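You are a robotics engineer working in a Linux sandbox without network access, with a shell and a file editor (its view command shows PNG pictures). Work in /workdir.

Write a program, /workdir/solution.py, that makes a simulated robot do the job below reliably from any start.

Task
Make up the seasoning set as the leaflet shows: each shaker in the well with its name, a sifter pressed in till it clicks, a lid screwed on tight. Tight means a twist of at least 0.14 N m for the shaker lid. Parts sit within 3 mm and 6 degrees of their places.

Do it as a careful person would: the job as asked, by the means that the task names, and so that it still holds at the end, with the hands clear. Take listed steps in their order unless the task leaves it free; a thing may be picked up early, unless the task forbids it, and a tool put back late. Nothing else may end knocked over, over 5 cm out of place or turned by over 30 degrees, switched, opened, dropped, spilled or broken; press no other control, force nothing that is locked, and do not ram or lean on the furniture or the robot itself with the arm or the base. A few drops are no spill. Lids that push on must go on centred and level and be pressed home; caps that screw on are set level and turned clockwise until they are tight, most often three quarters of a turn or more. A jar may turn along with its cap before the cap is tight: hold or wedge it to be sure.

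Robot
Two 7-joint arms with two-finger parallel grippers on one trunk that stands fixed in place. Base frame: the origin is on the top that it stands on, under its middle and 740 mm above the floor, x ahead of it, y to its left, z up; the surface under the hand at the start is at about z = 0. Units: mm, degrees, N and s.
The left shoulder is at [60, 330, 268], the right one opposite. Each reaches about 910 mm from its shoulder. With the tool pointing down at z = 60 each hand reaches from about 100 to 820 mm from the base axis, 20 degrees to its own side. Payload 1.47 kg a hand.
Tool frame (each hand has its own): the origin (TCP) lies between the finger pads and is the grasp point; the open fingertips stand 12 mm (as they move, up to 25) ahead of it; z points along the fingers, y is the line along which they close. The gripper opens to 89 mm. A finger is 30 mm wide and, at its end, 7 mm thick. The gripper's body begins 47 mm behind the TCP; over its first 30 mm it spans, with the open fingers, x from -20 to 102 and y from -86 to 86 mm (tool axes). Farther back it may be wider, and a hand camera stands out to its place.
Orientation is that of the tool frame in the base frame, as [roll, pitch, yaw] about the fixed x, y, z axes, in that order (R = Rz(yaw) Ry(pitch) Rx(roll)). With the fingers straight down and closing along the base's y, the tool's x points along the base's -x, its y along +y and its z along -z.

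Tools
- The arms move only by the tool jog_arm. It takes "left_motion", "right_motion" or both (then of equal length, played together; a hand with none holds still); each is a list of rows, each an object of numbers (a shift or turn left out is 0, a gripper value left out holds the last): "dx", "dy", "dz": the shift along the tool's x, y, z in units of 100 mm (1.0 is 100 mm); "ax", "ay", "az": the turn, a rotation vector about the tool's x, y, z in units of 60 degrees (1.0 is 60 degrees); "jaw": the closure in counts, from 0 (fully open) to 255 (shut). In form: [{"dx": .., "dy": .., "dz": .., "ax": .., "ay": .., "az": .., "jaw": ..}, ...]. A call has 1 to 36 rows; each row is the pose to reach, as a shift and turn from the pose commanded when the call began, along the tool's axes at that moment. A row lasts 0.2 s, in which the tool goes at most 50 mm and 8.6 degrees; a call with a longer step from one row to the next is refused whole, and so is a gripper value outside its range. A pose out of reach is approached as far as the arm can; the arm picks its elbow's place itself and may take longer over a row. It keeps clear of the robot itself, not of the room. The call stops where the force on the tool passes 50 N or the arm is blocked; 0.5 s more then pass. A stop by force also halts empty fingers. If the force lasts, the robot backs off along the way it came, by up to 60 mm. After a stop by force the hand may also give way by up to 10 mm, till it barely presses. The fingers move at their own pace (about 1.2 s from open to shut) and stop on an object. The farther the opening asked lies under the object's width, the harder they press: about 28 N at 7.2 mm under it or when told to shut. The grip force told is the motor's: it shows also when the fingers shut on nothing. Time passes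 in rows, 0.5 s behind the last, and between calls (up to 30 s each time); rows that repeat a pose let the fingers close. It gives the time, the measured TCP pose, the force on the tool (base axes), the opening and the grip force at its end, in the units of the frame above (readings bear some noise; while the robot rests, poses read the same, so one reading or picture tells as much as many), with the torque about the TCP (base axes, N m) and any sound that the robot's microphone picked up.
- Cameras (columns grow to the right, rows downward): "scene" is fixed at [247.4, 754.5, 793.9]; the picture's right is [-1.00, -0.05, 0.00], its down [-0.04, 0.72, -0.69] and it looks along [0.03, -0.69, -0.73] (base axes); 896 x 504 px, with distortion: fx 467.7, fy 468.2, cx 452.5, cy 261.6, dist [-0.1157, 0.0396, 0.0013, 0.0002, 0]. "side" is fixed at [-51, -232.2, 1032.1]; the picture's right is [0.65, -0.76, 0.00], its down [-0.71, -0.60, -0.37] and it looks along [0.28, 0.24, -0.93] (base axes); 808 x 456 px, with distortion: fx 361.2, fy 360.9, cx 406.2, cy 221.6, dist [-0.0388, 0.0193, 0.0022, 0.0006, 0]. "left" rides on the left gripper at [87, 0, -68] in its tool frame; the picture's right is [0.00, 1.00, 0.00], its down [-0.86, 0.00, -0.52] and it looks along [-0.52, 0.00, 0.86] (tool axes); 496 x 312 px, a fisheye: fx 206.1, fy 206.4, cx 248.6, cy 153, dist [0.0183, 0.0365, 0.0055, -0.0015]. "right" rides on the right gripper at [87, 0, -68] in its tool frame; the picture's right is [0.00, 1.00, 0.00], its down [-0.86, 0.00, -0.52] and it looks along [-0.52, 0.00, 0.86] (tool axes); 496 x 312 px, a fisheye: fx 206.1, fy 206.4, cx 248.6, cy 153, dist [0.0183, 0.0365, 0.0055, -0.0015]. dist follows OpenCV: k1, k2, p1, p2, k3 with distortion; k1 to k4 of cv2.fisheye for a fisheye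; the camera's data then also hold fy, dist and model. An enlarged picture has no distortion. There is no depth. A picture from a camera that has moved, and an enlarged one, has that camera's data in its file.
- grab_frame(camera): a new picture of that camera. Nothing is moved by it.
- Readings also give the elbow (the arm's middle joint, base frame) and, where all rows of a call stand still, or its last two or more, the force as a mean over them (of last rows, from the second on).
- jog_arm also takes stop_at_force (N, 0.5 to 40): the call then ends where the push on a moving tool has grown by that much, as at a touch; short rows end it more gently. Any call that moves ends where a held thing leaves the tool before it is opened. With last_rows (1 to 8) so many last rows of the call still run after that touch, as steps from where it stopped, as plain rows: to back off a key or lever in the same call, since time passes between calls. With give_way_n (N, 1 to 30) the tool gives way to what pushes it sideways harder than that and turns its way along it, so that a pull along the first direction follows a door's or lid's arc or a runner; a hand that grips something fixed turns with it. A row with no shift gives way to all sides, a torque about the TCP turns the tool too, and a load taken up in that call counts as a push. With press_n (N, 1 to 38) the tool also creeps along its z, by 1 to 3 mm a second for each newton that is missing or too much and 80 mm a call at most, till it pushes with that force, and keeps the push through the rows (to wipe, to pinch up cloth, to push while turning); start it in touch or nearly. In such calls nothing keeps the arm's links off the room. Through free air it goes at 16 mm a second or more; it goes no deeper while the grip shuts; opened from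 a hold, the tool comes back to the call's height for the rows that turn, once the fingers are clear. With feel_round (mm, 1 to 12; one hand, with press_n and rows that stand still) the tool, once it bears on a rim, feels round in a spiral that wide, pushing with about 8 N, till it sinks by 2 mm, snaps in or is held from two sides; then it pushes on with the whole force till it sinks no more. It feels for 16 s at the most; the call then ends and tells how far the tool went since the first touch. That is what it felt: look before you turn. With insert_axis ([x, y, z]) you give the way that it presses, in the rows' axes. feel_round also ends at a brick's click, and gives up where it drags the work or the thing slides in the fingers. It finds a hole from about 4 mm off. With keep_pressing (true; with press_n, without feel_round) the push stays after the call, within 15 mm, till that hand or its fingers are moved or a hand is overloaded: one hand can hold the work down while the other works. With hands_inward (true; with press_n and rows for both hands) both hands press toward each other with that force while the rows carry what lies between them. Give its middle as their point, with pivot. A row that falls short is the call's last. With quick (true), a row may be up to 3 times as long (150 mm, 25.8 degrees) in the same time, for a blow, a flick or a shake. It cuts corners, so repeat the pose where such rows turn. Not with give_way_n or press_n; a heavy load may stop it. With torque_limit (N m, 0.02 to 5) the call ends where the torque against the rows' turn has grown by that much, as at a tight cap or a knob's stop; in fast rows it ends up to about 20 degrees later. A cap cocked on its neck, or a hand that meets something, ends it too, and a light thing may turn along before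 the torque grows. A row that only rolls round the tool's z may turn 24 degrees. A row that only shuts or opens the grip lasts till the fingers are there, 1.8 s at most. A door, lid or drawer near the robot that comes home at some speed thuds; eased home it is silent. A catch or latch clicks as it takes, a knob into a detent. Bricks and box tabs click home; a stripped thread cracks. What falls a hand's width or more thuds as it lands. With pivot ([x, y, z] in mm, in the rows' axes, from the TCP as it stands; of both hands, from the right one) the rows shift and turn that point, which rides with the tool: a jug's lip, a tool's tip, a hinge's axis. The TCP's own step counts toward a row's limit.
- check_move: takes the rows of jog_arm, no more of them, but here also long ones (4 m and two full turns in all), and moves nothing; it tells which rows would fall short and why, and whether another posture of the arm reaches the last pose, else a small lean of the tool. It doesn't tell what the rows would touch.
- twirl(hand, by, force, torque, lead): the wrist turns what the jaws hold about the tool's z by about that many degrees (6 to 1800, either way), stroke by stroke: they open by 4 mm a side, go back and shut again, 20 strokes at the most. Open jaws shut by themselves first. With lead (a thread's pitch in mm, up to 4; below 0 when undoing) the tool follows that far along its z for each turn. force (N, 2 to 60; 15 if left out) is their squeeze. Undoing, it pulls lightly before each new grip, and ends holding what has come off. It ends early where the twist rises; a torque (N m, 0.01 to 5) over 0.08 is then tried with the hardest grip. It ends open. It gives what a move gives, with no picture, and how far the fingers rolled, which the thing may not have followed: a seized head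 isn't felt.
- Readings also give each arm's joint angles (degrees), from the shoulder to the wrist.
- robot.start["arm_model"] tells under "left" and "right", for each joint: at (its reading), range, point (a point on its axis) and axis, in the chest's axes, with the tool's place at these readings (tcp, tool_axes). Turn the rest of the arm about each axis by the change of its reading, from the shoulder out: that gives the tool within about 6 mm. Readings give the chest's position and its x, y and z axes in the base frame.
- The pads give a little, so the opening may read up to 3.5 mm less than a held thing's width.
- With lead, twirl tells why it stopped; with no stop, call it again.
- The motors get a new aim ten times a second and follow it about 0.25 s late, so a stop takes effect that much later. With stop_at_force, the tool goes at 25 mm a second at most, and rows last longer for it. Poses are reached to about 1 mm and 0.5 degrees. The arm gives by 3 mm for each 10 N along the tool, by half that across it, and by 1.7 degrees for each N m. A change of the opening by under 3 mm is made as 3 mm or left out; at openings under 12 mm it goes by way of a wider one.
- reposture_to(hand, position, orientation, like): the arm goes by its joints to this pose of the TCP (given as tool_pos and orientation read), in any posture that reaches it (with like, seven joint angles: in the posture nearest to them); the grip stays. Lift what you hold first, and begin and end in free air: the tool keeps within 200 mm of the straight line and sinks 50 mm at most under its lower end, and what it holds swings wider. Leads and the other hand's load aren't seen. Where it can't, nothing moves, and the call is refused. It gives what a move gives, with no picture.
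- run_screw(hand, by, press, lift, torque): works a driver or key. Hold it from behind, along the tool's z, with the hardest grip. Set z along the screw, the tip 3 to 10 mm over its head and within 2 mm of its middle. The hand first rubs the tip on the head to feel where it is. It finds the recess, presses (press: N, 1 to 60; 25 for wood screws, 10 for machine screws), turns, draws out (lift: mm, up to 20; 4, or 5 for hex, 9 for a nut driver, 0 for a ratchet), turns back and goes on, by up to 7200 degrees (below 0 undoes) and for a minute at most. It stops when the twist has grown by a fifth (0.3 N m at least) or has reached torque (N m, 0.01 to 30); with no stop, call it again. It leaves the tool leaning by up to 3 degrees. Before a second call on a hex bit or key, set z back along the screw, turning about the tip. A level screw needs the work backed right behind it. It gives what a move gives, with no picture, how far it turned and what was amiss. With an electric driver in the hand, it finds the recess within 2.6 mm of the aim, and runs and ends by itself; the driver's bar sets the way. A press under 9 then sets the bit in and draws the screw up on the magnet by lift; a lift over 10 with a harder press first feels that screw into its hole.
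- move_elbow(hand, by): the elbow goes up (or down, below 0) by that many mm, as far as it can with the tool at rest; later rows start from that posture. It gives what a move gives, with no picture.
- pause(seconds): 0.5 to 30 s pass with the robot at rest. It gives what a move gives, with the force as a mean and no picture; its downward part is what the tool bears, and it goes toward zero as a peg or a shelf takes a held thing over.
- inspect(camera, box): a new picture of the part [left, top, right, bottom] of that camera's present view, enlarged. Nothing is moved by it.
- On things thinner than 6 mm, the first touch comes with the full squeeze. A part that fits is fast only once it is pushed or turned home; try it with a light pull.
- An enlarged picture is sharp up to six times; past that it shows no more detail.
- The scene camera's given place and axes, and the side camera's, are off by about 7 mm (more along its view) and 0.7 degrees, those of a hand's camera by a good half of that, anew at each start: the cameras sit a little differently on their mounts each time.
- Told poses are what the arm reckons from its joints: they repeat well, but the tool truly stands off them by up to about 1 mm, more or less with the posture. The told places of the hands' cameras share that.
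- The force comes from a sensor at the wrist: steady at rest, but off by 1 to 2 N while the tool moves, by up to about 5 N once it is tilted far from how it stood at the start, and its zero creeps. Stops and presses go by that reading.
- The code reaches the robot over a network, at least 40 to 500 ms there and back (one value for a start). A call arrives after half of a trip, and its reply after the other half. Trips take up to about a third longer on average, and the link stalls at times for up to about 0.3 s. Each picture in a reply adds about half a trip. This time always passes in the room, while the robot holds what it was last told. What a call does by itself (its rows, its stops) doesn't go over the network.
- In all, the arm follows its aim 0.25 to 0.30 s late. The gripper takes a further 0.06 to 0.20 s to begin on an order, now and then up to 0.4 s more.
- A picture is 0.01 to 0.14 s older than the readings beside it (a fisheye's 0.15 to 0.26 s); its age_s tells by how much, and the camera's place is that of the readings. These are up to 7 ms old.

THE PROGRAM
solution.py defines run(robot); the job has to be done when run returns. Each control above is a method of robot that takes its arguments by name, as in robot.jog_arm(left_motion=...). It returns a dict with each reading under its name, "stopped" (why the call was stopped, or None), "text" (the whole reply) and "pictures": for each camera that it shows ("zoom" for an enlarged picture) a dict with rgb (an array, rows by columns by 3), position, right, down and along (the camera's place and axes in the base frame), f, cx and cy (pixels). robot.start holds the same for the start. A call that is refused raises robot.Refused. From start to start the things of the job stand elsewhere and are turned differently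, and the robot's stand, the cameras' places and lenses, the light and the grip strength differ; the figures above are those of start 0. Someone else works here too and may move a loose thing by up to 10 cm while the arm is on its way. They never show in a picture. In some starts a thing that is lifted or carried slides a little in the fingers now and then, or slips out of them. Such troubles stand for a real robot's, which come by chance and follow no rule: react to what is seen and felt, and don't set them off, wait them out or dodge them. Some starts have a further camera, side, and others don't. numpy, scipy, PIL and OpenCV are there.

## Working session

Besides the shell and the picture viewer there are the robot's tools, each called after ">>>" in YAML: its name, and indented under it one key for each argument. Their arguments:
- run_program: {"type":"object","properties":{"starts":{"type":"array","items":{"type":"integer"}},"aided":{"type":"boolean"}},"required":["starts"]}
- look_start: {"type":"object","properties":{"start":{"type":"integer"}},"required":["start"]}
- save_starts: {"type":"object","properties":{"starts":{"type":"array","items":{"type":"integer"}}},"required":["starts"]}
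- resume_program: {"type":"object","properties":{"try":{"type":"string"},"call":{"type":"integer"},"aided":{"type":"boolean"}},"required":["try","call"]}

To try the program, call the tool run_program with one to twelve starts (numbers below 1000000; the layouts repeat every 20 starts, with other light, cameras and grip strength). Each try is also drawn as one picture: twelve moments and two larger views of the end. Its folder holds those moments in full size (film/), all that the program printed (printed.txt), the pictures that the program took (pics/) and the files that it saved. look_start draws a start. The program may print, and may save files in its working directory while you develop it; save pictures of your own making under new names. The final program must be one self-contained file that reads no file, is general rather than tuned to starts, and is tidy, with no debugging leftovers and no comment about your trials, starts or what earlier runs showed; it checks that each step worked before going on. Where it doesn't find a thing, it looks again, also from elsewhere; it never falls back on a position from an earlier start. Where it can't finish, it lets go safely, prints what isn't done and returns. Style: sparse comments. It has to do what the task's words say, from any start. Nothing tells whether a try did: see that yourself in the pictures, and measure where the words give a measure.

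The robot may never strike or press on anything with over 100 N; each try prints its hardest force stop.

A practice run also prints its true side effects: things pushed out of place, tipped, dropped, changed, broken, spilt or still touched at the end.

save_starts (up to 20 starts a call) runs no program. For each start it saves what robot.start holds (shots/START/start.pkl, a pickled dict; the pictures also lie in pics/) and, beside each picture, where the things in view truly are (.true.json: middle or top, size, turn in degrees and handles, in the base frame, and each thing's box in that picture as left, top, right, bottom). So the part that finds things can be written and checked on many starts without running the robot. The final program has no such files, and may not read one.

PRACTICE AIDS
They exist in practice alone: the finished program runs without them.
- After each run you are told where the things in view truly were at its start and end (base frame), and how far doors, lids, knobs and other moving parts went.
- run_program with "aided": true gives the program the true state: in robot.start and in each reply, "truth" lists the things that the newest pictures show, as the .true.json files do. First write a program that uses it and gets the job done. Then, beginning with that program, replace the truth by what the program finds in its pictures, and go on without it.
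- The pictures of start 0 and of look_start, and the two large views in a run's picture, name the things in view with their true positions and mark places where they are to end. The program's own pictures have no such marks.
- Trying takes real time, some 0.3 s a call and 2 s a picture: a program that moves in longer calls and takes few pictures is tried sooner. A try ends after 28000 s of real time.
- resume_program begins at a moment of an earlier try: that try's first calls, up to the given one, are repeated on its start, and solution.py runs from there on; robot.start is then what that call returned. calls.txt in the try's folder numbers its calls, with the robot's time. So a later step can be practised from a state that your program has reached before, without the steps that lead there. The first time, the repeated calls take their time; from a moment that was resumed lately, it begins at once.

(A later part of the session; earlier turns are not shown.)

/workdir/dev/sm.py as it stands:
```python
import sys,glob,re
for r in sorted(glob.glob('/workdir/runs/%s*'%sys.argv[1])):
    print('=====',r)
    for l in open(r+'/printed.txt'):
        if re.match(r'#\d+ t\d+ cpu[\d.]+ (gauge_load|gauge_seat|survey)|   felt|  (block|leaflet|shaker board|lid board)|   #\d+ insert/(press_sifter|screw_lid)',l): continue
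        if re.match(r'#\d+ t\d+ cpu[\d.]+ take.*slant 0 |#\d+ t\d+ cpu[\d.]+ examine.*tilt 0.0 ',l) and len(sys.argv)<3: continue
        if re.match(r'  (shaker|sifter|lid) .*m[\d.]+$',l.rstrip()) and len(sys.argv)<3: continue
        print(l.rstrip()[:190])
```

```bash
cd /workdir/dev; mkdir -p /workdir/bak_0130; cp p*.py dbg.py dry.py x_stress.py /workdir/bak_0130/; for r in 210 211 214 215 216 218; do python3 sm.py 023_start$r | grep -vE "done:|put_down:|take:|examine:" | uniq -c | cut -c1-200; done
```

```text
      1 ===== /workdir/runs/023_start210
      1   doubts
      1 calls 592 pictures 93 real 653 cpu 89
      1 ===== /workdir/runs/023_start211
      1   doubts
      1 the garlic did not go in
      1 the fingers did not get round the sifter
      1 the sifter is not where it was thought to be
      1 #400 t571 cpu2.9 seek: sifter swept False
      1   sifter [ 322.7 -138.2   16.3] tilt 0.9 yaw 37.7 s1.19 m0.74 | truth sifter d=[-1.3  0.8  0.3] tilt 0 yaw 97.0
      1   lid [271.8 -46.5  49.7] tilt 92.3 yaw 42.5 s0.51 m0.33 | truth shaker lid d=[-111.2   92.5   29.7] tilt 0 yaw -33.0
      1   lid [329.1 -51.3  47.8] tilt 48.8 yaw -168.5 s0.50 m0.34 | truth shaker lid d=[-53.9  87.7  27.8] tilt 0 yaw -33.0
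      1    !! fetch/glide/call/rest pause the lid has slipped out of the fingers
      1    !! fetch/glide jog_arm the lid has slipped out of the fingers
      1 the lid has slipped out of the fingers
      1 #560 t853 cpu5.3 seek: lid swept False
      1   lid [ 394.5 -317.6   20.3] tilt 1.1 yaw 15.2 s0.85 m0.65 | truth shaker lid d=[-1.5  0.4  0.3] tilt 0 yaw -145.0
      1   lid [ 292.7 -424.6   25.9] tilt 98.1 yaw -57.9 s0.59 m0.57 | truth shaker lid d=[ 18.7 -88.6   9.9] tilt 20 yaw 117.0
      1   lid [ 262.4 -429.8   23.9] tilt 95.8 yaw 47.4 s0.50 m0.48 | truth shaker lid d=[-11.6 -93.8   7.9] tilt 20 yaw 117.0
      1 calls 701 pictures 113 real 795 cpu 122
      1 ===== /workdir/runs/023_start214
      1   doubts
      1 the sifter did not go in
      1 calls 610 pictures 95 real 668 cpu 81
      1 ===== /workdir/runs/023_start215
      1   doubts
      1 #169 t219 cpu11.6 seek: shaker swept True
      1   seat [316.6 201.1  47.8] tilt 0.0 yaw -90.0 s0.00 m0.00 | truth basil shaker d=[  -0.4 -131.9    1.8] tilt 0 yaw 79.0
      1   seat [316.6 126.1  47.8] tilt 0.0 yaw -90.0 s0.00 m0.00 | truth garlic shaker d=[-112.4 -141.9   26.8] tilt 90 yaw -55.0
      1   seat [316.5  51.1  47.8] tilt 0.0 yaw -90.0 s0.00 m0.00 | truth garlic shaker d=[-112.5 -216.9   26.8] tilt 90 yaw -55.0
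      1   seat [316.5 -23.9  47.8] tilt 0.0 yaw -90.0 s0.00 m0.00 | truth garlic shaker d=[-112.5 -291.9   26.8] tilt 90 yaw -55.0
      4 the shaker is not where it was thought to be
      1 the garlic has been moved
      1 #412 t557 cpu10.6 seek: shaker swept True
      1   shaker [251.5 529.   21. ] tilt 91.0 yaw -76.4 s1.01 m0.68 | truth pepper shaker d=[2.5 1.  0. ] tilt 90 yaw 97.0
      1   seat [316.6 -21.9  47.8] tilt 0.0 yaw -90.3 s0.00 m0.00 | truth basil shaker d=[ -1.4 -74.9   1.8] tilt 0 yaw 0.0
      1 the sifter did not go in
      1 calls 828 pictures 155 real 843 cpu 122
      1 ===== /workdir/runs/023_start216
      1   doubts
      1    !! insert/go/travel/call/rest pause the sifter has slipped out of the fingers
      1    !! insert/go/travel reposture_to the sifter has slipped out of the fingers
      1 the sifter has slipped out of the fingers
      1 #269 t410 cpu6.3 seek: sifter swept False
      1   sifter [389.6 114.4   6. ] tilt 2.2 yaw 17.5 s1.16 m0.71 | truth sifter d=[-0.4  0.4 -0. ] tilt 0 yaw -102.0
      1   lid [352.9 273.7  57.7] tilt 131.2 yaw -157.5 s0.56 m0.38 | truth shaker lid d=[-37.1 289.7  37.7] tilt 0 yaw 24.0
      1   sifter [295.7 178.1  46.1] tilt 116.7 yaw 92.1 s0.51 m0.34 | truth sifter d=[-94.3  64.1  40.1] tilt 0 yaw -102.0
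      1 the sifter did not go in
      1 calls 630 pictures 100 real 735 cpu 97
      1 ===== /workdir/runs/023_start218
      1   doubts
      2    !! fetch/examine/look_round/look/go/travel reposture_to reposture_to was refused: it found no way there; nothing moved
      1 calls 598 pictures 93 real 694 cpu 92
```

```bash
cd /workdir/dev && cat build.sh && wc -l p*.py && cat x_stress.py && cat dbg.py
```

```text
#!/bin/bash
# build.sh [debug files...]
cd /workdir/dev
python3 - "$@" <<'P'
import sys, glob
parts=[open(f).read().strip('\n') for f in sorted(glob.glob('p[0-9]_*.py'))+sys.argv[1:]]
open('/workdir/solution.py','w').write('\n\n\n'.join(parts)+'\n')
P
python3 -m py_compile /workdir/solution.py && wc -l /workdir/solution.py
  197 p0_geom.py
  290 p1_arm.py
   60 p2_view.py
  213 p3_fit.py
  232 p4_find.py
  191 p5_plan.py
  500 p6_job.py
 1683 total


# ======== stress test
_LIMIT = 3000
_S = dict(n=0, flipped=set(), undo=False, mute=False, dropped={})
_loads = loads
_adv0 = Job.advance
def _flip(job, kind):
    global loads
    keep = dict(LEEWAY[kind]), FALL[kind]
    good = [(c, l, w) for c, l, w in _loads(kind) if 39 < slant(l.R) < 61 and w > 30 and (facing(0, -60) @ l.R)[2, 2] < -0.15]
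    part = min((t for t in job.loose if t.kind == kind), key=lambda t: np.linalg.norm(t.p - (300, -150, 0)))
    part = job.examine(None, part)
    try:
        loads = lambda k: good + []
        job.onward = lambda t: {a: 0 for a in job.arms}
        job.examine = lambda a, t: t
        job.fetch(kind, part)
        loads = _loads
        arm = next(a for a in job.arms if a.load is not None)
        rng = np.random.default_rng(len(job.loose))
        for _ in range(3000):
            R = facing(rng.uniform(0, 360), -60); p = rng.uniform((200, -300, 0), (420, 500, 0))
            p[2] = 20 - (arm.shape() @ R.T)[:, 2].min()
            if gap(arm.shape() @ R.T + p, job.obstacles(arm)) < 18 or min(t.distance(at_height(p, 15)) for t in job.obstacles(arm)) < 45 or arm.chain.strain((p, R)) > 12: continue
            try: job.go(arm, p, R); break
            except Slipped: raise
            except Trouble as t: print(t)
        print('FLIP', kind, arm.held.p, arm.held.tilt)
        place = arm.held.p; arm.release(); arm.glide(arm.p + 60 * UP); job.lose(place)
    finally:
        loads = _loads; LEEWAY[kind], FALL[kind] = keep; del job.onward, job.examine
def _drop(job, arm):
    rng = np.random.default_rng(int(abs(job.block.p[0] * 100)) + _S['n']); _S['n'] += 1
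    seat = job.seat(job.destination(arm.load), arm.load.kind)
    for _ in range(40):
        t = rng.uniform(0.3, 0.95); shaker = arm.load.kind == 'shaker'
        p = at_height(arm.p + t * (seat.p - arm.p) + rng.uniform(-15, 15, 3), rng.uniform(105, 120) + 10 * shaker)
        R = facing(heading_and_lean(arm.R)[0] + rng.uniform(-60, 60), 0 if shaker else rng.choice([0, 30, 60]))
        tcp = p - R @ arm.load.p
        if gap(arm.shape() @ R.T + tcp, job.obstacles(arm) + [TABLE]) < 8 or arm.chain.strain((tcp, R)) > 6: continue
        try: job.go(arm, tcp, R); break
        except Slipped: raise
        except Trouble as t: print(t)
    print('DROP', arm.load.kind, arm.held.p, arm.held.tilt)
    arm.robot.jog_arm(**{arm.side + '_motion': [{'jaw': 255 * (1 - (arm.width + 4) / OPEN)}]})
    arm.grip(0)
def _adv1(job, kind):
    arm = next((a for a in job.arms if a.load is not None), None)
    if kind != 'shaker' and (kind, len(job.waiting(kind))) not in _S['flipped'] and len(job.waiting(kind)) in (4, 3) and not arm:
        _S['flipped'].add((kind, len(job.waiting(kind)))); return _flip(job, kind)
    if arm and arm.faults == 0 and _S['dropped'].get(kind, 0) < _DROPS[kind] and len(job.waiting(kind)) <= _DROPS[kind] + 1 - _S['dropped'].get(kind, 0):
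        _S['dropped'][kind] = _S['dropped'].get(kind, 0) + 1; return _drop(job, arm)
    return _adv0(job, kind)
_DROPS = dict(shaker=1, sifter=1, lid=1)
Job.advance = _adv1
_call1 = Arm.call
def _call2(self, control, **a):
    r = _call1(self, control, **a)
    if not _S['mute'] and 'press_n' in a and a['press_n'] > 10:
        self.heard = ''; _S['mute'] = a['press_n'] > 30
    if control == 'twirl': print('TWIRL', a['by'], r['text'][:1500].replace('\n', ' | ') if a['by'] < 0 else '')
    if control == 'twirl' and not _S['undo']:
        _S['undo'] = True; r = dict(r); r['text'] = r['text'].replace('fingers rolled', 'x')
    return r
Arm.call = _call2


# ======== debugging (not part of the program)
import pickle as _pickle, time as _time, traceback as _tb, sys as _sys
np.set_printoptions(precision=1, suppress=True, linewidth=200)
_LOG = []; _T0 = _time.time(); _J = []
_NAMES = {'lid': 'shaker lid'}
def _truth(job, thing):
    th = next((e['truth'] for e in _LOG[::-1] if e['truth']), [])
    c = [t for t in th if t['name'].endswith(_NAMES.get(thing.kind, thing.kind))]
    if not c: return ''
    t = min(c, key=lambda t: np.linalg.norm(t['centre'] - thing.p))
    return ' | truth %s d=%s tilt %s yaw %s' % (t['name'], thing.p - t['centre'], t['tilt'], t['yaw'])
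def _say(t): return '%s %s tilt %.1f yaw %.1f s%.2f m%.2f' % (t.name, t.p, t.tilt, t.yaw, t.score, t.match)
_call = Arm.call
def _logged(self, control, **a):
    where = [f.name for f in _tb.extract_stack()[:-1]]
    where = '/'.join(w for w in where[where.index('_main') + 2:] if w not in ('make_up', 'advance', 'first_reached', '<lambda>', 'reach', 'jog', 'line', 'wrapped', '_adv', '_adv1', '_call2', '_fl', 'attempt', '<genexpr>', '_logged', '<listcomp>'))
    load = None if self.load is None else (self.load.kind, self.load.p.copy(), self.load.R.copy())
    try:
        r = _call(self, control, **a)
    except Trouble as e:
        print('   !!', where, control, str(e.args[0])[:300]); raise
    finally:
        _LOG.append(dict(where=where, control=control, side=self.side, p=self.p, R=self.R, width=self.width, q=self.joints, load=load, mount=self.mount.copy(),
                         t=self.readings['time'], force=self.readings[self.side + '_wrist_force'], stopped=self.readings['stopped'], truth=self.readings.get('truth'), text=self.readings['text'],
                         args=a, picture=self.readings['pictures'].get('zoom') if control == 'inspect' else None))
    extra = [l for l in r['text'].split('\n') if re.match('heard|fingers rolled|strokes|.*leant|.*hardest', l) and 'so far' not in l]
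    if (r['stopped'] and 'as much as was asked' not in r['stopped']) or extra: print('   #%d' % len(_LOG), where, control, self.p, 'w', self.width, (r['stopped'] or '')[:150], extra)
    return r
Arm.call = _logged
def _wrap(name, after):
    f = getattr(Job, name)
    def wrapped(self, *a, **k):
        t = _time.process_time(); r = f(self, *a, **k)
        print('#%d t%.0f cpu%.1f %s:' % (len(_LOG), self.left.readings['time'], _time.process_time() - t, name), after(self, r, *a)); return r
    setattr(Job, name, wrapped)
def _loadsay(arm): return 'load %s lean %s' % (arm.load.p, lean_of(FLIP @ arm.load.R[:, 2])[:2])
_wrap('survey', lambda j, r: '%s %s %s\n  ' % (j.wells, j.left.mount, j.right.mount) + '\n  '.join(_say(t) for t in [j.block] + j.unseen[:1] + j.boards + j.loose) + '\n  doubts ' + '; '.join(_say(t) for t in j.doubts))
_wrap('examine', lambda j, r, arm, part: j.active.side + ' ' + _say(r) + _truth(j, r))
_wrap('take', lambda j, r, part, g: '%s p %s head %.0f slant %.0f w %.1f seen m%.2f %s' % (g.arm.side, g.arm.p, heading_and_lean(g.arm.R)[0], slant(g.arm.R), g.arm.width, part.match, _loadsay(g.arm)))
_wrap('put_down', lambda j, r, arm: _say(j.loose[-1]) + ' slant %.0f' % slant(arm.R))
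_wrap('seek', lambda j, r, kind: '%s swept %s\n  ' % (kind, j.swept) + '\n  '.join(_say(t) + _truth(j, t) for t in j.doubts))
_wrap('done', lambda j, r, spice, kind: '%s %s' % (spice, kind))
_wrap('gauge_load', lambda j, r, arm: _loadsay(arm) + _truth(j, arm.held))
_wrap('gauge_seat', lambda j, r, arm, spice, kind: '%s %s head %.0f' % (spice, r.p, heading_and_lean(arm.R)[0]))
_feel = Arm.feel
def _fl(self, p, force, step=2.0):
    r = _feel(self, p, force, step)
    if force == 3.5: print('   felt down to', self.held.p, 'short of goal', self.p - p, 'F', self.readings[self.side + '_wrist_force'], _truth(_J[0], self.held))
    return r
Arm.feel = _fl
_init = Job.__init__
def _ini(self, robot): _J.append(self); _init(self, robot)
Job.__init__ = _ini
_STATES = []
def _plain(t): return None if t is None else (t.kind, t.p.copy(), t.R.copy(), 2 * t.half, t.name)
_advance = Job.advance
def _adv(self, kind):
    _STATES.append(dict(k=len(_LOG), kind=kind, block=_plain(self.block), wells=self.wells, stacks={s: list(v) for s, v in self.stacks.items()}, failures=list(self.failures),
                        setbacks=self.setbacks, **{n: [_plain(t) for t in getattr(self, n)] for n in ('loose', 'boards', 'unseen')},
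                        readings={k: v for k, v in self.left.readings.items() if k.startswith(('left', 'right'))}, loads=[_plain(a.load) for a in self.arms], mounts=[a.mount.copy() for a in self.arms]))
    if _time.time() - _T0 > _LIMIT: raise SystemError('real time limit')
    return _advance(self, kind)
_LIMIT = 2600
_print = print
def print(*a, **k):
    _print(*a, **k)
    if len(a) == 1 and isinstance(a[0], Exception) and not isinstance(a[0], Trouble): _tb.print_exception(a[0], file=_sys.stdout)
Job.advance = _adv
_release = Arm.release
def _rel(self):
    print('   release at', self.held.p, 'F', self.readings[self.side + '_wrist_force']); _release(self)
_main = run
_main.__code__ = _main.__code__.replace(co_name='_main')
def run(robot):
    try: _main(robot)
    except Exception: _tb.print_exc(file=_sys.stdout)
    finally:
        _pickle.dump(dict(log=_LOG, states=_STATES, start=dict(robot.start)), open('log.pkl', 'wb'))
        print('calls', len(_LOG), 'pictures', sum(e['picture'] is not None for e in _LOG), 'real', round(_time.time() - _T0), 'cpu', round(_time.process_time()))
```

```bash
cd /workdir/dev && cat p0_geom.py p1_arm.py
```

```text
"""Makes up the seasoning set: shakers into their wells, sifters pressed in, lids screwed on."""
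import functools
import heapq
import itertools
import re
from collections import namedtuple

import cv2
import numpy as np
from scipy.optimize import linear_sum_assignment
from scipy.spatial.transform import Rotation

UP = np.array([0.0, 0.0, 1.0])
FLIP = np.diag([1.0, -1.0, -1.0])
SPICES = ('garlic', 'paprika', 'basil', 'pepper')

# Sizes in mm. A thing's frame has its origin in the middle and z along its axis.
SIZE = {'shaker': (42, 42, 72), 'sifter': (34, 34, 11), 'lid': (42, 42, 20), 'neck': (34, 34, 0), 'block': (304, 96, 30),
        'leaflet': (420, 4, 297), 'lid board': (220, 220, 10), 'shaker board': (190, 190, 10)}
ROUND = ('sifter', 'lid', 'post')
WELL_X, WELL_Y, WELL_WIDTH, WELL_FLOOR = (-112.5, -37.5, 37.5, 112.5), 12.0, 44.0, 10.0
BOARD_TOP = 10.0
LEAFLET_LEAN = 27.0
NECK_WIDTH, NECK_TOP = 34.0, WELL_FLOOR + 72
SIFTER_TOP = NECK_TOP + 4
LID_TOP = NECK_TOP + 8
THREAD_PITCH, LID_TORQUE = 4.0, 0.25

CAMERA_AT = np.array([87.0, 0.0, -68.0])
CAMERA_AXES = np.array([[0, 1, 0], [-0.8557, 0, -0.5175], [-0.5175, 0, 0.8557]])
OPEN, AJAR = 89.0, 54.0
CLEARANCE = 16.0
TRIES = 4  # with one grip


class Trouble(Exception):
    """A step did not work out."""


class Shifted(Trouble):
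    """A held thing is no longer held as it was."""


class Slipped(Shifted):
    """A held thing has left the fingers."""

    def __init__(self, part):
        super().__init__(f'the {part.name} has slipped out of the fingers')
        self.part = part


# ---------------------------------------------------------------- geometry

def rv(degrees):
    return Rotation.from_rotvec(degrees, degrees=True).as_matrix()


def rotvec(R):
    return Rotation.from_matrix(R).as_rotvec(degrees=True)


def ry(a):
    c, s = np.cos(a), np.sin(a)
    o = np.zeros_like(c)
    return np.stack([c, o, s, o, o + 1, o, -s, o, c], -1).reshape(np.shape(c) + (3, 3))


def rz(a):
    c, s = np.cos(a), np.sin(a)
    o = np.zeros_like(c)
    return np.stack([c, -s, o, s, c, o, o, o, o + 1], -1).reshape(np.shape(c) + (3, 3))


def yawed(degrees):
    return rz(np.radians(degrees))


def wrap(angle, period=360):
    return (angle + period / 2) % period - period / 2


def unit(v):
    return v / (np.linalg.norm(v, axis=-1, keepdims=True) + 1e-12)


def bearing(v):
    return np.degrees(np.arctan2(v[1], v[0]))


def at_height(p, z):
    return np.array([p[0], p[1], z], float)


def lean_of(axis):
    """The rotation vector that takes the vertical to an axis."""
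    across = np.cross(UP, axis)
    return unit(across) * np.degrees(np.arctan2(np.linalg.norm(across), axis[2]))


def facing(heading, pitch=0.0):
    """Fingers down, the camera's side toward heading; pitch swings the fingers to that side."""
    return yawed(heading) @ FLIP @ ry(np.radians(pitch))


def heading_and_lean(R):
    lean = lean_of(-R[:, 2])
    return bearing(rv(-lean) @ R[:, 0]), lean


def lattice(low, high, step):
    """Points on the faces of a box."""
    ticks = [np.linspace(a, b, int(np.ceil(abs(b - a) / step)) + 1) for a, b in zip(low, high)]
    points = np.stack(np.meshgrid(*ticks, indexing='ij'), -1).reshape(-1, 3)
    return points[(np.isclose(points, low) | np.isclose(points, high)).any(1)]


class Thing:
    def __init__(self, kind, p, R=np.eye(3), size=None, name=None):
        self.kind, self.name = kind, name or kind
        self.p, self.R = np.array(p, float), np.array(R, float)
        self.half = np.array(SIZE[kind] if size is None else size, float) / 2
        self.score = self.match = 0.0

    def moved(self, p, R=None):
        return Thing(self.kind, p, self.R if R is None else R, 2 * self.half, self.name)

    def place(self, points):
        return np.asarray(points, float) @ self.R.T + self.p

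    def outline(self, margin=0.0, step=14):
        """Points on the thing's surface, or a margin outside it."""
        points = lattice(-self.half - margin, self.half + margin, step)
        if self.kind in ROUND:
            points[:, :2] = unit(points[:, :2]) * np.abs(points[:, :2]).max(1, keepdims=True)
        return self.place(points)

    @property
    def tilt(self):
        return np.degrees(np.arccos(np.clip(self.R[2, 2], -1, 1)))

    @property
    def yaw(self):
        return bearing(self.R[:, 0])

    def distance(self, points):
        """Signed distance of points from the thing."""
        local = (points - self.p) @ self.R
        if self.kind in ROUND:
            return box_distance(np.stack([np.hypot(local[..., 0], local[..., 1]), local[..., 2]], -1), self.half[1:])
        return box_distance(local, self.half)

    def hides(self, points, eye):
        """Whether the thing's box lies between the eye and each point."""
        start, way = (eye - self.p) @ self.R, (points - eye) @ self.R
        way = np.where(np.abs(way) < 1e-6, 1e-6, way)
        a, b = (-self.half - start) / way, (self.half - start) / way
        enter, leave = np.minimum(a, b).max(-1), np.maximum(a, b).min(-1)
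        return (enter < leave) & (enter < 0.99) & (leave > 0)


TABLE = Thing('table', (300, 0, -50), size=(3000, 3000, 100))


def box_distance(local, half):
    out = np.abs(local) - half
    return np.linalg.norm(np.maximum(out, 0), axis=-1) + np.minimum(out.max(-1), 0)


def tip_reach(width):
    """How far the fingertips stand ahead of the TCP: the fingers swing on 55 mm links."""
    return np.sqrt(55 ** 2 - (width / 2 - 9) ** 2) - 30


def finger_boxes(width):
    y, z = width / 2, tip_reach(width)
    boxes = [((-15, y, z - 9), (15, y + 7, z)), ((-15, y, z - 42), (15, y + 13.5, z - 9)),
             ((-15, y, z - 58), (15, y + 22, z - 42)), ((-15, y, z - 90), (15, y + 43, z - 58))]
    return boxes + [((a[0], -b[1], a[2]), (b[0], -a[1], b[2])) for a, b in boxes]


HAND_BODY = np.vstack([lattice(*box, 22) for box in (
    ((-22, -52, -77), (22, 52, -47)), ((-42, -55, -150), (42, 55, -77)), ((-68, -25, -170), (-42, 25, -95)),
    ((66, -20, -92), (104, 20, -47)), ((42, -10, -125), (66, 10, -75)), ((-48, -48, -290), (48, 48, -150)))])


@functools.lru_cache(64)
def hand_points(width):
    return np.vstack([HAND_BODY] + [lattice(*box, 8 if box[1][2] > 0 else 16) for box in finger_boxes(width)])


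def gap(points, obstacles):
    """The least distance of some points from a list of things."""
    low, high = points.min(0), points.max(0)
    near = [t for t in obstacles if (np.maximum(low - t.p, t.p - high) < np.abs(t.R) @ t.half + 40).all()]
    return min([40.0] + [t.distance(points).min() for t in near])


# ---------------------------------------------------------------- arms

class Chain:
    """Closed-form kinematics of one arm, from the model that the robot tells."""

    def __init__(self, model, chest):
        points = np.array(model['point'] + [model['tcp']], float)
        axes = np.array(model['axis'], float)
        for j, angle in enumerate(model['at']):
            back = rv(-angle * axes[j] / np.linalg.norm(axes[j]))
            points[j + 1:] = (points[j + 1:] - points[j]) @ back.T + points[j]
            axes[j + 1:] = axes[j + 1:] @ back.T
        self.sign = np.sign(axes[:, 1] + axes[:, 2])
        self.limits = np.array(model['range'], float)
        self.shoulder = points[0] + chest
        self.upper, self.fore, self.hand = np.diff(points[[0, 3, 5, 7]], axis=0) * [1, 0, 1]

    def postures(self, p, R):
        """All postures (degrees) that reach a pose, with three points at the elbow and three more along the forearm."""
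        q7 = np.radians(np.arange(-174.0, 175, 2))
        R6 = R @ np.diag([-1.0, -1, 1]) @ rz(-q7)
        reach = p - R6 @ self.hand - self.shoulder
        a, b = np.linalg.norm(self.upper), np.linalg.norm(self.fore)
        with np.errstate(invalid='ignore'):
            bend = np.arccos(((reach ** 2).sum(1) - a * a - b * b) / (2 * a * b))
            q4 = bend + np.arctan2(*self.upper[::2]) - np.arctan2(*self.fore[::2])
            v = ry(-q4) @ self.upper + self.fore
            u = np.einsum('nji,nj->ni', R6, reach)
            q5 = np.arcsin(-u[:, 1] / v[:, 0])
        q4, q7, u, v, R6 = (np.concatenate([x, x]) for x in (q4, q7, u, v, R6))
        q5 = np.r_[q5, np.pi - q5]
        q6 = np.arctan2(v[:, 0] * np.cos(q5), v[:, 2]) - np.arctan2(u[:, 0], u[:, 2])
        R4 = R6 @ ry(-q6) @ rz(-q5)
        R3 = R4 @ ry(-q4)
        q1 = np.arctan2(R3[:, 1, 2], R3[:, 0, 2])
        q2 = np.arccos(np.clip(R3[:, 2, 2], -1, 1))
        q3 = np.arctan2(R3[:, 2, 1], -R3[:, 2, 0])
        q = np.degrees(np.c_[q1, q2, q3, q4, q5, q6, q7])
        q = np.r_[q, q * [1, -1, 1, 1, 1, 1, 1] + [180, 0, 180, 0, 0, 0, 0]] * self.sign
        q[:, [0, 2, 4, 5]] = wrap(q[:, [0, 2, 4, 5]])
        elbow = self.shoulder + R3 @ self.upper
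        forearm = [elbow + R4 @ (self.fore * (1, 1, share)) for share in (0, 0.5, 0.75, 1)]
        outline = np.stack([elbow, elbow - R3[:, :, 0] * self.upper[0], *forearm], 1)
        outline = np.r_[outline, outline]
        ok = ((q > self.limits[:, 0]) & (q < self.limits[:, 1])).all(1)
        return q[ok], outline[ok]

    def rated(self, p, R):
        """Postures for a pose and their costs: elbow and wrist bent, joints off their ends, links clear of wall, pole and shoulder."""
        q, outline = self.postures(p, R)
        margin = np.minimum(q - self.limits[:, 0], self.limits[:, 1] - q)
        margin[:, 3] = 2 * np.minimum(q[:, 3] - 30, margin[:, 3])
        margin[:, 5] = np.minimum(q[:, 5] - 3, margin[:, 5])
        sideways = np.abs((outline[:, 0] - self.shoulder) @ unit(np.cross(UP, p - self.shoulder)))
        outward = -outline[:, :3, 1].min(1) - 330
        hand = np.broadcast_to(p - np.outer((60, 130, 200), R[:, 2]), (len(q), 3, 3))
        links = (np.concatenate([outline[:, 3:], hand], 1) - self.shoulder) @ yawed(self.sign[0] * q[:, 0])
        room = np.minimum(np.linalg.norm(np.abs(links) - (0, 70, 0), axis=2).min(1) - 124,
                          np.linalg.norm(outline[:, :, :2], axis=2).min(1) - 75)
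        cost = ((np.clip(30 - margin, 0, None) ** 2).sum(1) / 100 + (sideways / 130) ** 2 + (q[:, 2] / 120) ** 2
                + (q[:, 4] / 80) ** 2 + (np.clip(outward - 45, 0, None) / 15) ** 2 + (np.clip(20 - room, 0, None) / 10) ** 2)
        ok = (outline[:, 0, 2] > 290) & (outward < 85) & (room > 0) & (margin.min(1) > 4) & (np.abs(q[:, 4]) < 120)
        return q[ok], cost[ok]

    def strain(self, *poses):
        """How hard it is for the arm to go through some poses that lie close together."""
        q, spent = self.rated(*poses[0])
        for pose in poses[1:]:
            q, spent, _ = self.step(q, spent, *pose)
        crossing = max(-poses[0][0][1] * np.sign(self.shoulder[1]) - 130, 0) / 25
        return min(spent, default=np.inf) / len(poses) + crossing

    def easiest(self, p, R):
        q, cost = self.rated(p, R)
        return q[cost.argmin()]

    def roll(self, q):
        """How far the hand is rolled clockwise from having its camera outward."""
        return self.sign[6] * q[6]

    def step(self, before, spent, p, R):
        """The postures for a pose that can follow some others, their costs so far, and which one each follows best."""
        q, cost = self.rated(p, R) if len(before) else (before, spent)
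        if not len(q):
            return q, cost, None
        change = q[:, None] - before
        total = spent + (change ** 2) @ [0.3, 1, 0.3, 1, 1, 1, 0.2] / 40 ** 2 + ((change[..., 0] + change[..., 2]) / 40) ** 2
        slope = np.sin(np.radians(np.maximum(np.abs(q[:, None, 1]), np.abs(before[:, 1]))))
        swing = np.abs(change[..., [0, 2]]).max(-1) * slope
        total[(swing > 35) | (np.abs(change[..., [1, 3, 4, 5]]).max(-1) > 60)] = np.inf
        ok = np.isfinite(total).any(1)
        return q[ok], (cost + total.min(1))[ok], total.argmin(1)[ok]

    def follow(self, poses, start, square):
        """The cheapest run of postures through some poses, and its cost.

        With square, it ends with the shoulder's bulges pointing sideways, out of the other arm's way."""
        layers = [(np.array([start]), np.zeros(1), None)]
        for pose in poses:
            layers.append(self.step(*layers[-1][:2], *pose))
        q, spent, _ = layers[-1]
        if not len(q):
            return None, np.inf
        spent = spent + square * (q[:, 0] / 10) ** 2
        index, run = spent.argmin(), []
        for q, _, came in layers[:0:-1]:
            run.append(q[index])
            index = came[index]
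        return run[::-1], spent.min()


class Arm:
    def __init__(self, robot, side, readings):
        self.robot, self.side, self.readings = robot, side, readings
        self.chain = Chain(robot.start['arm_model'][side], np.array(robot.start['chest position']))
        self.lens = robot.start['pictures'][side]
        self.mount = np.zeros(6)
        self.load = None  # the held thing, in the tool's frame
        self.gripped = 0.0  # the opening at which it was taken
        self.faults = 0  # tries that have failed with this grip
        self.heard = ''

    @property
    def p(self):
        return np.array(self.readings[self.side + '_tool_pos'], float)

    @property
    def R(self):
        return Rotation.from_euler('xyz', self.readings[self.side + '_orientation'], degrees=True).as_matrix()

    @property
    def joints(self):
        return np.array(self.readings[self.side + '_joint angles'], float)

    @property
    def width(self):
        return self.readings[self.side + '_gripper_width']

    @property
    def held(self):
        return self.load.moved(self.p + self.R @ self.load.p, self.R @ self.load.R)

    def call(self, control, **arguments):
        try:
            reply = getattr(self.robot, control)(**arguments)
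        except self.robot.Refused as refusal:
            raise Trouble(f'{control} was refused: {refusal}')
        self.readings.update(reply)
        self.heard += ' '.join(re.findall('heard:.*', reply['text']))
        if self.load is None:
            return reply
        if 'left the tool' in (reply['stopped'] or ''):
            self.rest()
        if self.width < 0.65 * self.gripped:
            lost, self.load = self.held, None
            raise Slipped(lost)
        if self.load.kind == 'shaker' and self.width < NECK_WIDTH + 4 < self.gripped:
            self.load.p -= 32 * self.load.R[:, 2]
            self.gripped, self.faults = self.width, TRIES
            raise Shifted(f'the {self.load.name} hangs by its neck')
        return reply

    def jog(self, rows, **options):
        return self.call('jog_arm', **{self.side + '_motion': rows}, **options)

    def line(self, p, R, step, **options):
        shift, turn = self.R.T @ (p - self.p), rotvec(self.R.T @ R)
        count = int(np.clip(np.ceil(max(np.linalg.norm(shift) / step, np.linalg.norm(turn) / 6)), 1, 36))
        whole = np.r_[shift / 100, turn / 60]
        return self.jog([dict(zip(('dx', 'dy', 'dz', 'ax', 'ay', 'az'), (whole * (i + 1) / count).tolist()))
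                         for i in range(count)], **options)

    def glide(self, p, R=None):
        """A straight move through free air."""
        R = self.R if R is None else R
        for _ in range(2):
            stopped = self.line(p, R, 14)['stopped']
            if stopped:
                raise Trouble(stopped)
            if np.linalg.norm(self.p - p) < 4:
                return
        raise Trouble(f'the {self.side} arm fell short')

    def feel(self, p, force, step=2.0):
        """A slow straight move that ends at a touch; tells whether it did."""
        return bool(self.line(p, self.R, step, stop_at_force=force)['stopped'])

    def settle(self, p, R, slack=0.25):
        """Works off the last millimetre."""
        for k in range(10):
            miss, turn = p - self.p, rotvec(R @ self.R.T)
            if max(np.linalg.norm(miss * (1, 1, 0.3)), 0.6 * np.linalg.norm(turn)) < slack + 0.06 * k:
                break
            self.line(self.p + 0.6 * miss, rv(0.6 * turn) @ self.R, 5)

    def grip(self, width):
        self.jog([{'jaw': float(np.clip(255 * (1 - width / OPEN), 0, 255))}])

    def release(self):
        self.load = None
        self.grip(self.width + 11)

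    def rest(self):
        self.call('pause', seconds=0.5)

    def shape(self):
        return np.vstack([hand_points(self.width)] + ([] if self.load is None else [self.load.outline()]))

    def route(self, p, R, height, ease, haste, arc):
        """Poses from here to a goal: up, across at a height, down.

        The way across may ease in to a handy reach, do its turning early or late, and arc round the shoulder."""
        shoulder = self.chain.shoulder[:2]
        (a0, lean0), (a1, lean1) = heading_and_lean(self.R), heading_and_lean(R)
        out0, out1 = self.p[:2] - shoulder, p[:2] - shoulder
        if ease:
            out0, out1 = (unit(out) * np.clip(np.linalg.norm(out), 280, 600) for out in (out0, out1))
        b0, b1 = bearing(out0), bearing(out1)
        guess0, guess1 = b0 - self.chain.roll(self.joints), b1 - self.chain.roll(self.chain.easiest(p, R))
        a0, a1 = guess0 + wrap(a0 - guess0), guess1 + wrap(a1 - guess1)
        z0, z1 = max(height, self.p[2]), max(height, p[2])
        turns = max(abs(a1 - a0) / 100, np.linalg.norm(lean1 - lean0) / 20) * (1 + abs(haste))
        count = int(np.ceil(max(np.linalg.norm(out1 - out0) / 130, abs(b1 - b0) / 25, turns, abs(z1 - z0) / 130, 1)))
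        raised = at_height(shoulder + out0, z0)
        poses = [(raised, self.R)] if np.linalg.norm(raised - self.p) > 3 else []
        for t in np.arange(1, count + 1) / count:
            out, turned_by = out0 + t * (out1 - out0), np.clip(t + haste * min(t, 1 - t), 0, 1)
            if arc:
                radius = (1 - t) * np.linalg.norm(out0) + t * np.linalg.norm(out1)
                out = yawed(b0 + t * (b1 - b0))[:2, 0] * radius
            poses.append((at_height(shoulder + out, z0 + t * (z1 - z0)),
                          rv(lean0 + turned_by * (lean1 - lean0)) @ facing(a0 + turned_by * (a1 - a0))))
        return poses + [(p, R)] * int(np.linalg.norm(poses[-1][0] - p) > 1)

    def clears(self, poses, obstacles):
        """Whether a route keeps its distance; near its ends it only has to come no closer than they are."""
        shape, poses = self.shape(), [(self.p, self.R)] + poses
        ends = [(p, min(gap(shape @ R.T + p, obstacles) - 1, CLEARANCE)) for p, R in (poses[0], poses[-1])]
        for (p0, R0), (p1, R1) in zip(poses, poses[1:]):
            turn = rotvec(R0.T @ R1)
            for t in np.arange(1, 7) / 6:
                p = p0 + t * (p1 - p0)
                needed = min(least + np.linalg.norm((p - end)[:2]) / 5 for end, least in ends)
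                if gap(shape @ (R0 @ rv(t * turn)).T + p, obstacles) < min(needed, CLEARANCE):
                    return False
        return True

    def travel(self, p, R, obstacles, onward=(), square=False):
        """Goes to a pose through free air, arriving in a posture that suits the poses to follow."""
        p = np.array(p, float)
        if self.chain.strain((p, R), *onward) == np.inf:
            raise Trouble(f'the {self.side} arm cannot reach {p.round()}')
        lowest, ways = min(self.p[2], p[2]), []
        for height in [lowest] + [z for z in (110, 140, 175, 220, 270, 330) if z > lowest + 10]:
            for haste, ease, arc in itertools.product((0, 1, -1), (False, True), (True, False)):
                if (haste or ease) and ways:
                    break
                poses = self.route(p, R, height, ease, haste, arc)
                if self.clears(poses, obstacles):
                    run, cost = self.chain.follow(poses + list(onward), self.joints, square)
                    ways += [] if run is None else [(cost / len(run) + height / 30, poses, run)]
            if any(way[0] < height / 30 + 2.5 for way in ways):
                break
        if not ways:
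            raise Trouble(f'the {self.side} arm finds no way to {p.round()}')
        for (point, frame), q in zip(*min(ways, key=lambda way: way[0])[1:]):
            angles = Rotation.from_matrix(frame).as_euler('xyz', degrees=True)
            reply = self.call('reposture_to', hand=self.side, position=point.tolist(),
                              orientation=angles.tolist(), like=q.tolist())
            if reply['stopped']:
                self.rest()
                raise Trouble(reply['stopped'])
        self.rest()

    def picture(self, points):
        """An enlarged picture that takes in some points."""
        rays = (points - self.p - self.R @ CAMERA_AT) @ self.R @ CAMERA_AXES.T
        angle = np.arctan2(np.hypot(rays[:, 0], rays[:, 1]), rays[:, 2])[:, None]
        bent = angle * np.polyval([*self.lens['dist'][::-1], 1], angle ** 2)
        pixels = (self.lens['cx'], self.lens['cy']) + self.lens['f'] * bent * unit(rays[:, :2])
        box = np.clip(np.r_[pixels.min(0), pixels.max(0)], 0, np.tile(self.lens['rgb'].shape[1::-1], 2))
        if min(box[2:] - box[:2]) < 15:
            raise Trouble(f'the place is out of the {self.side} camera\'s view')
        return self.zoom(box)

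    def zoom(self, box):
        reply = self.call('inspect', camera=self.side, box=[int(v) for v in box])
        return View(reply['pictures']['zoom'], self, self.width)
```

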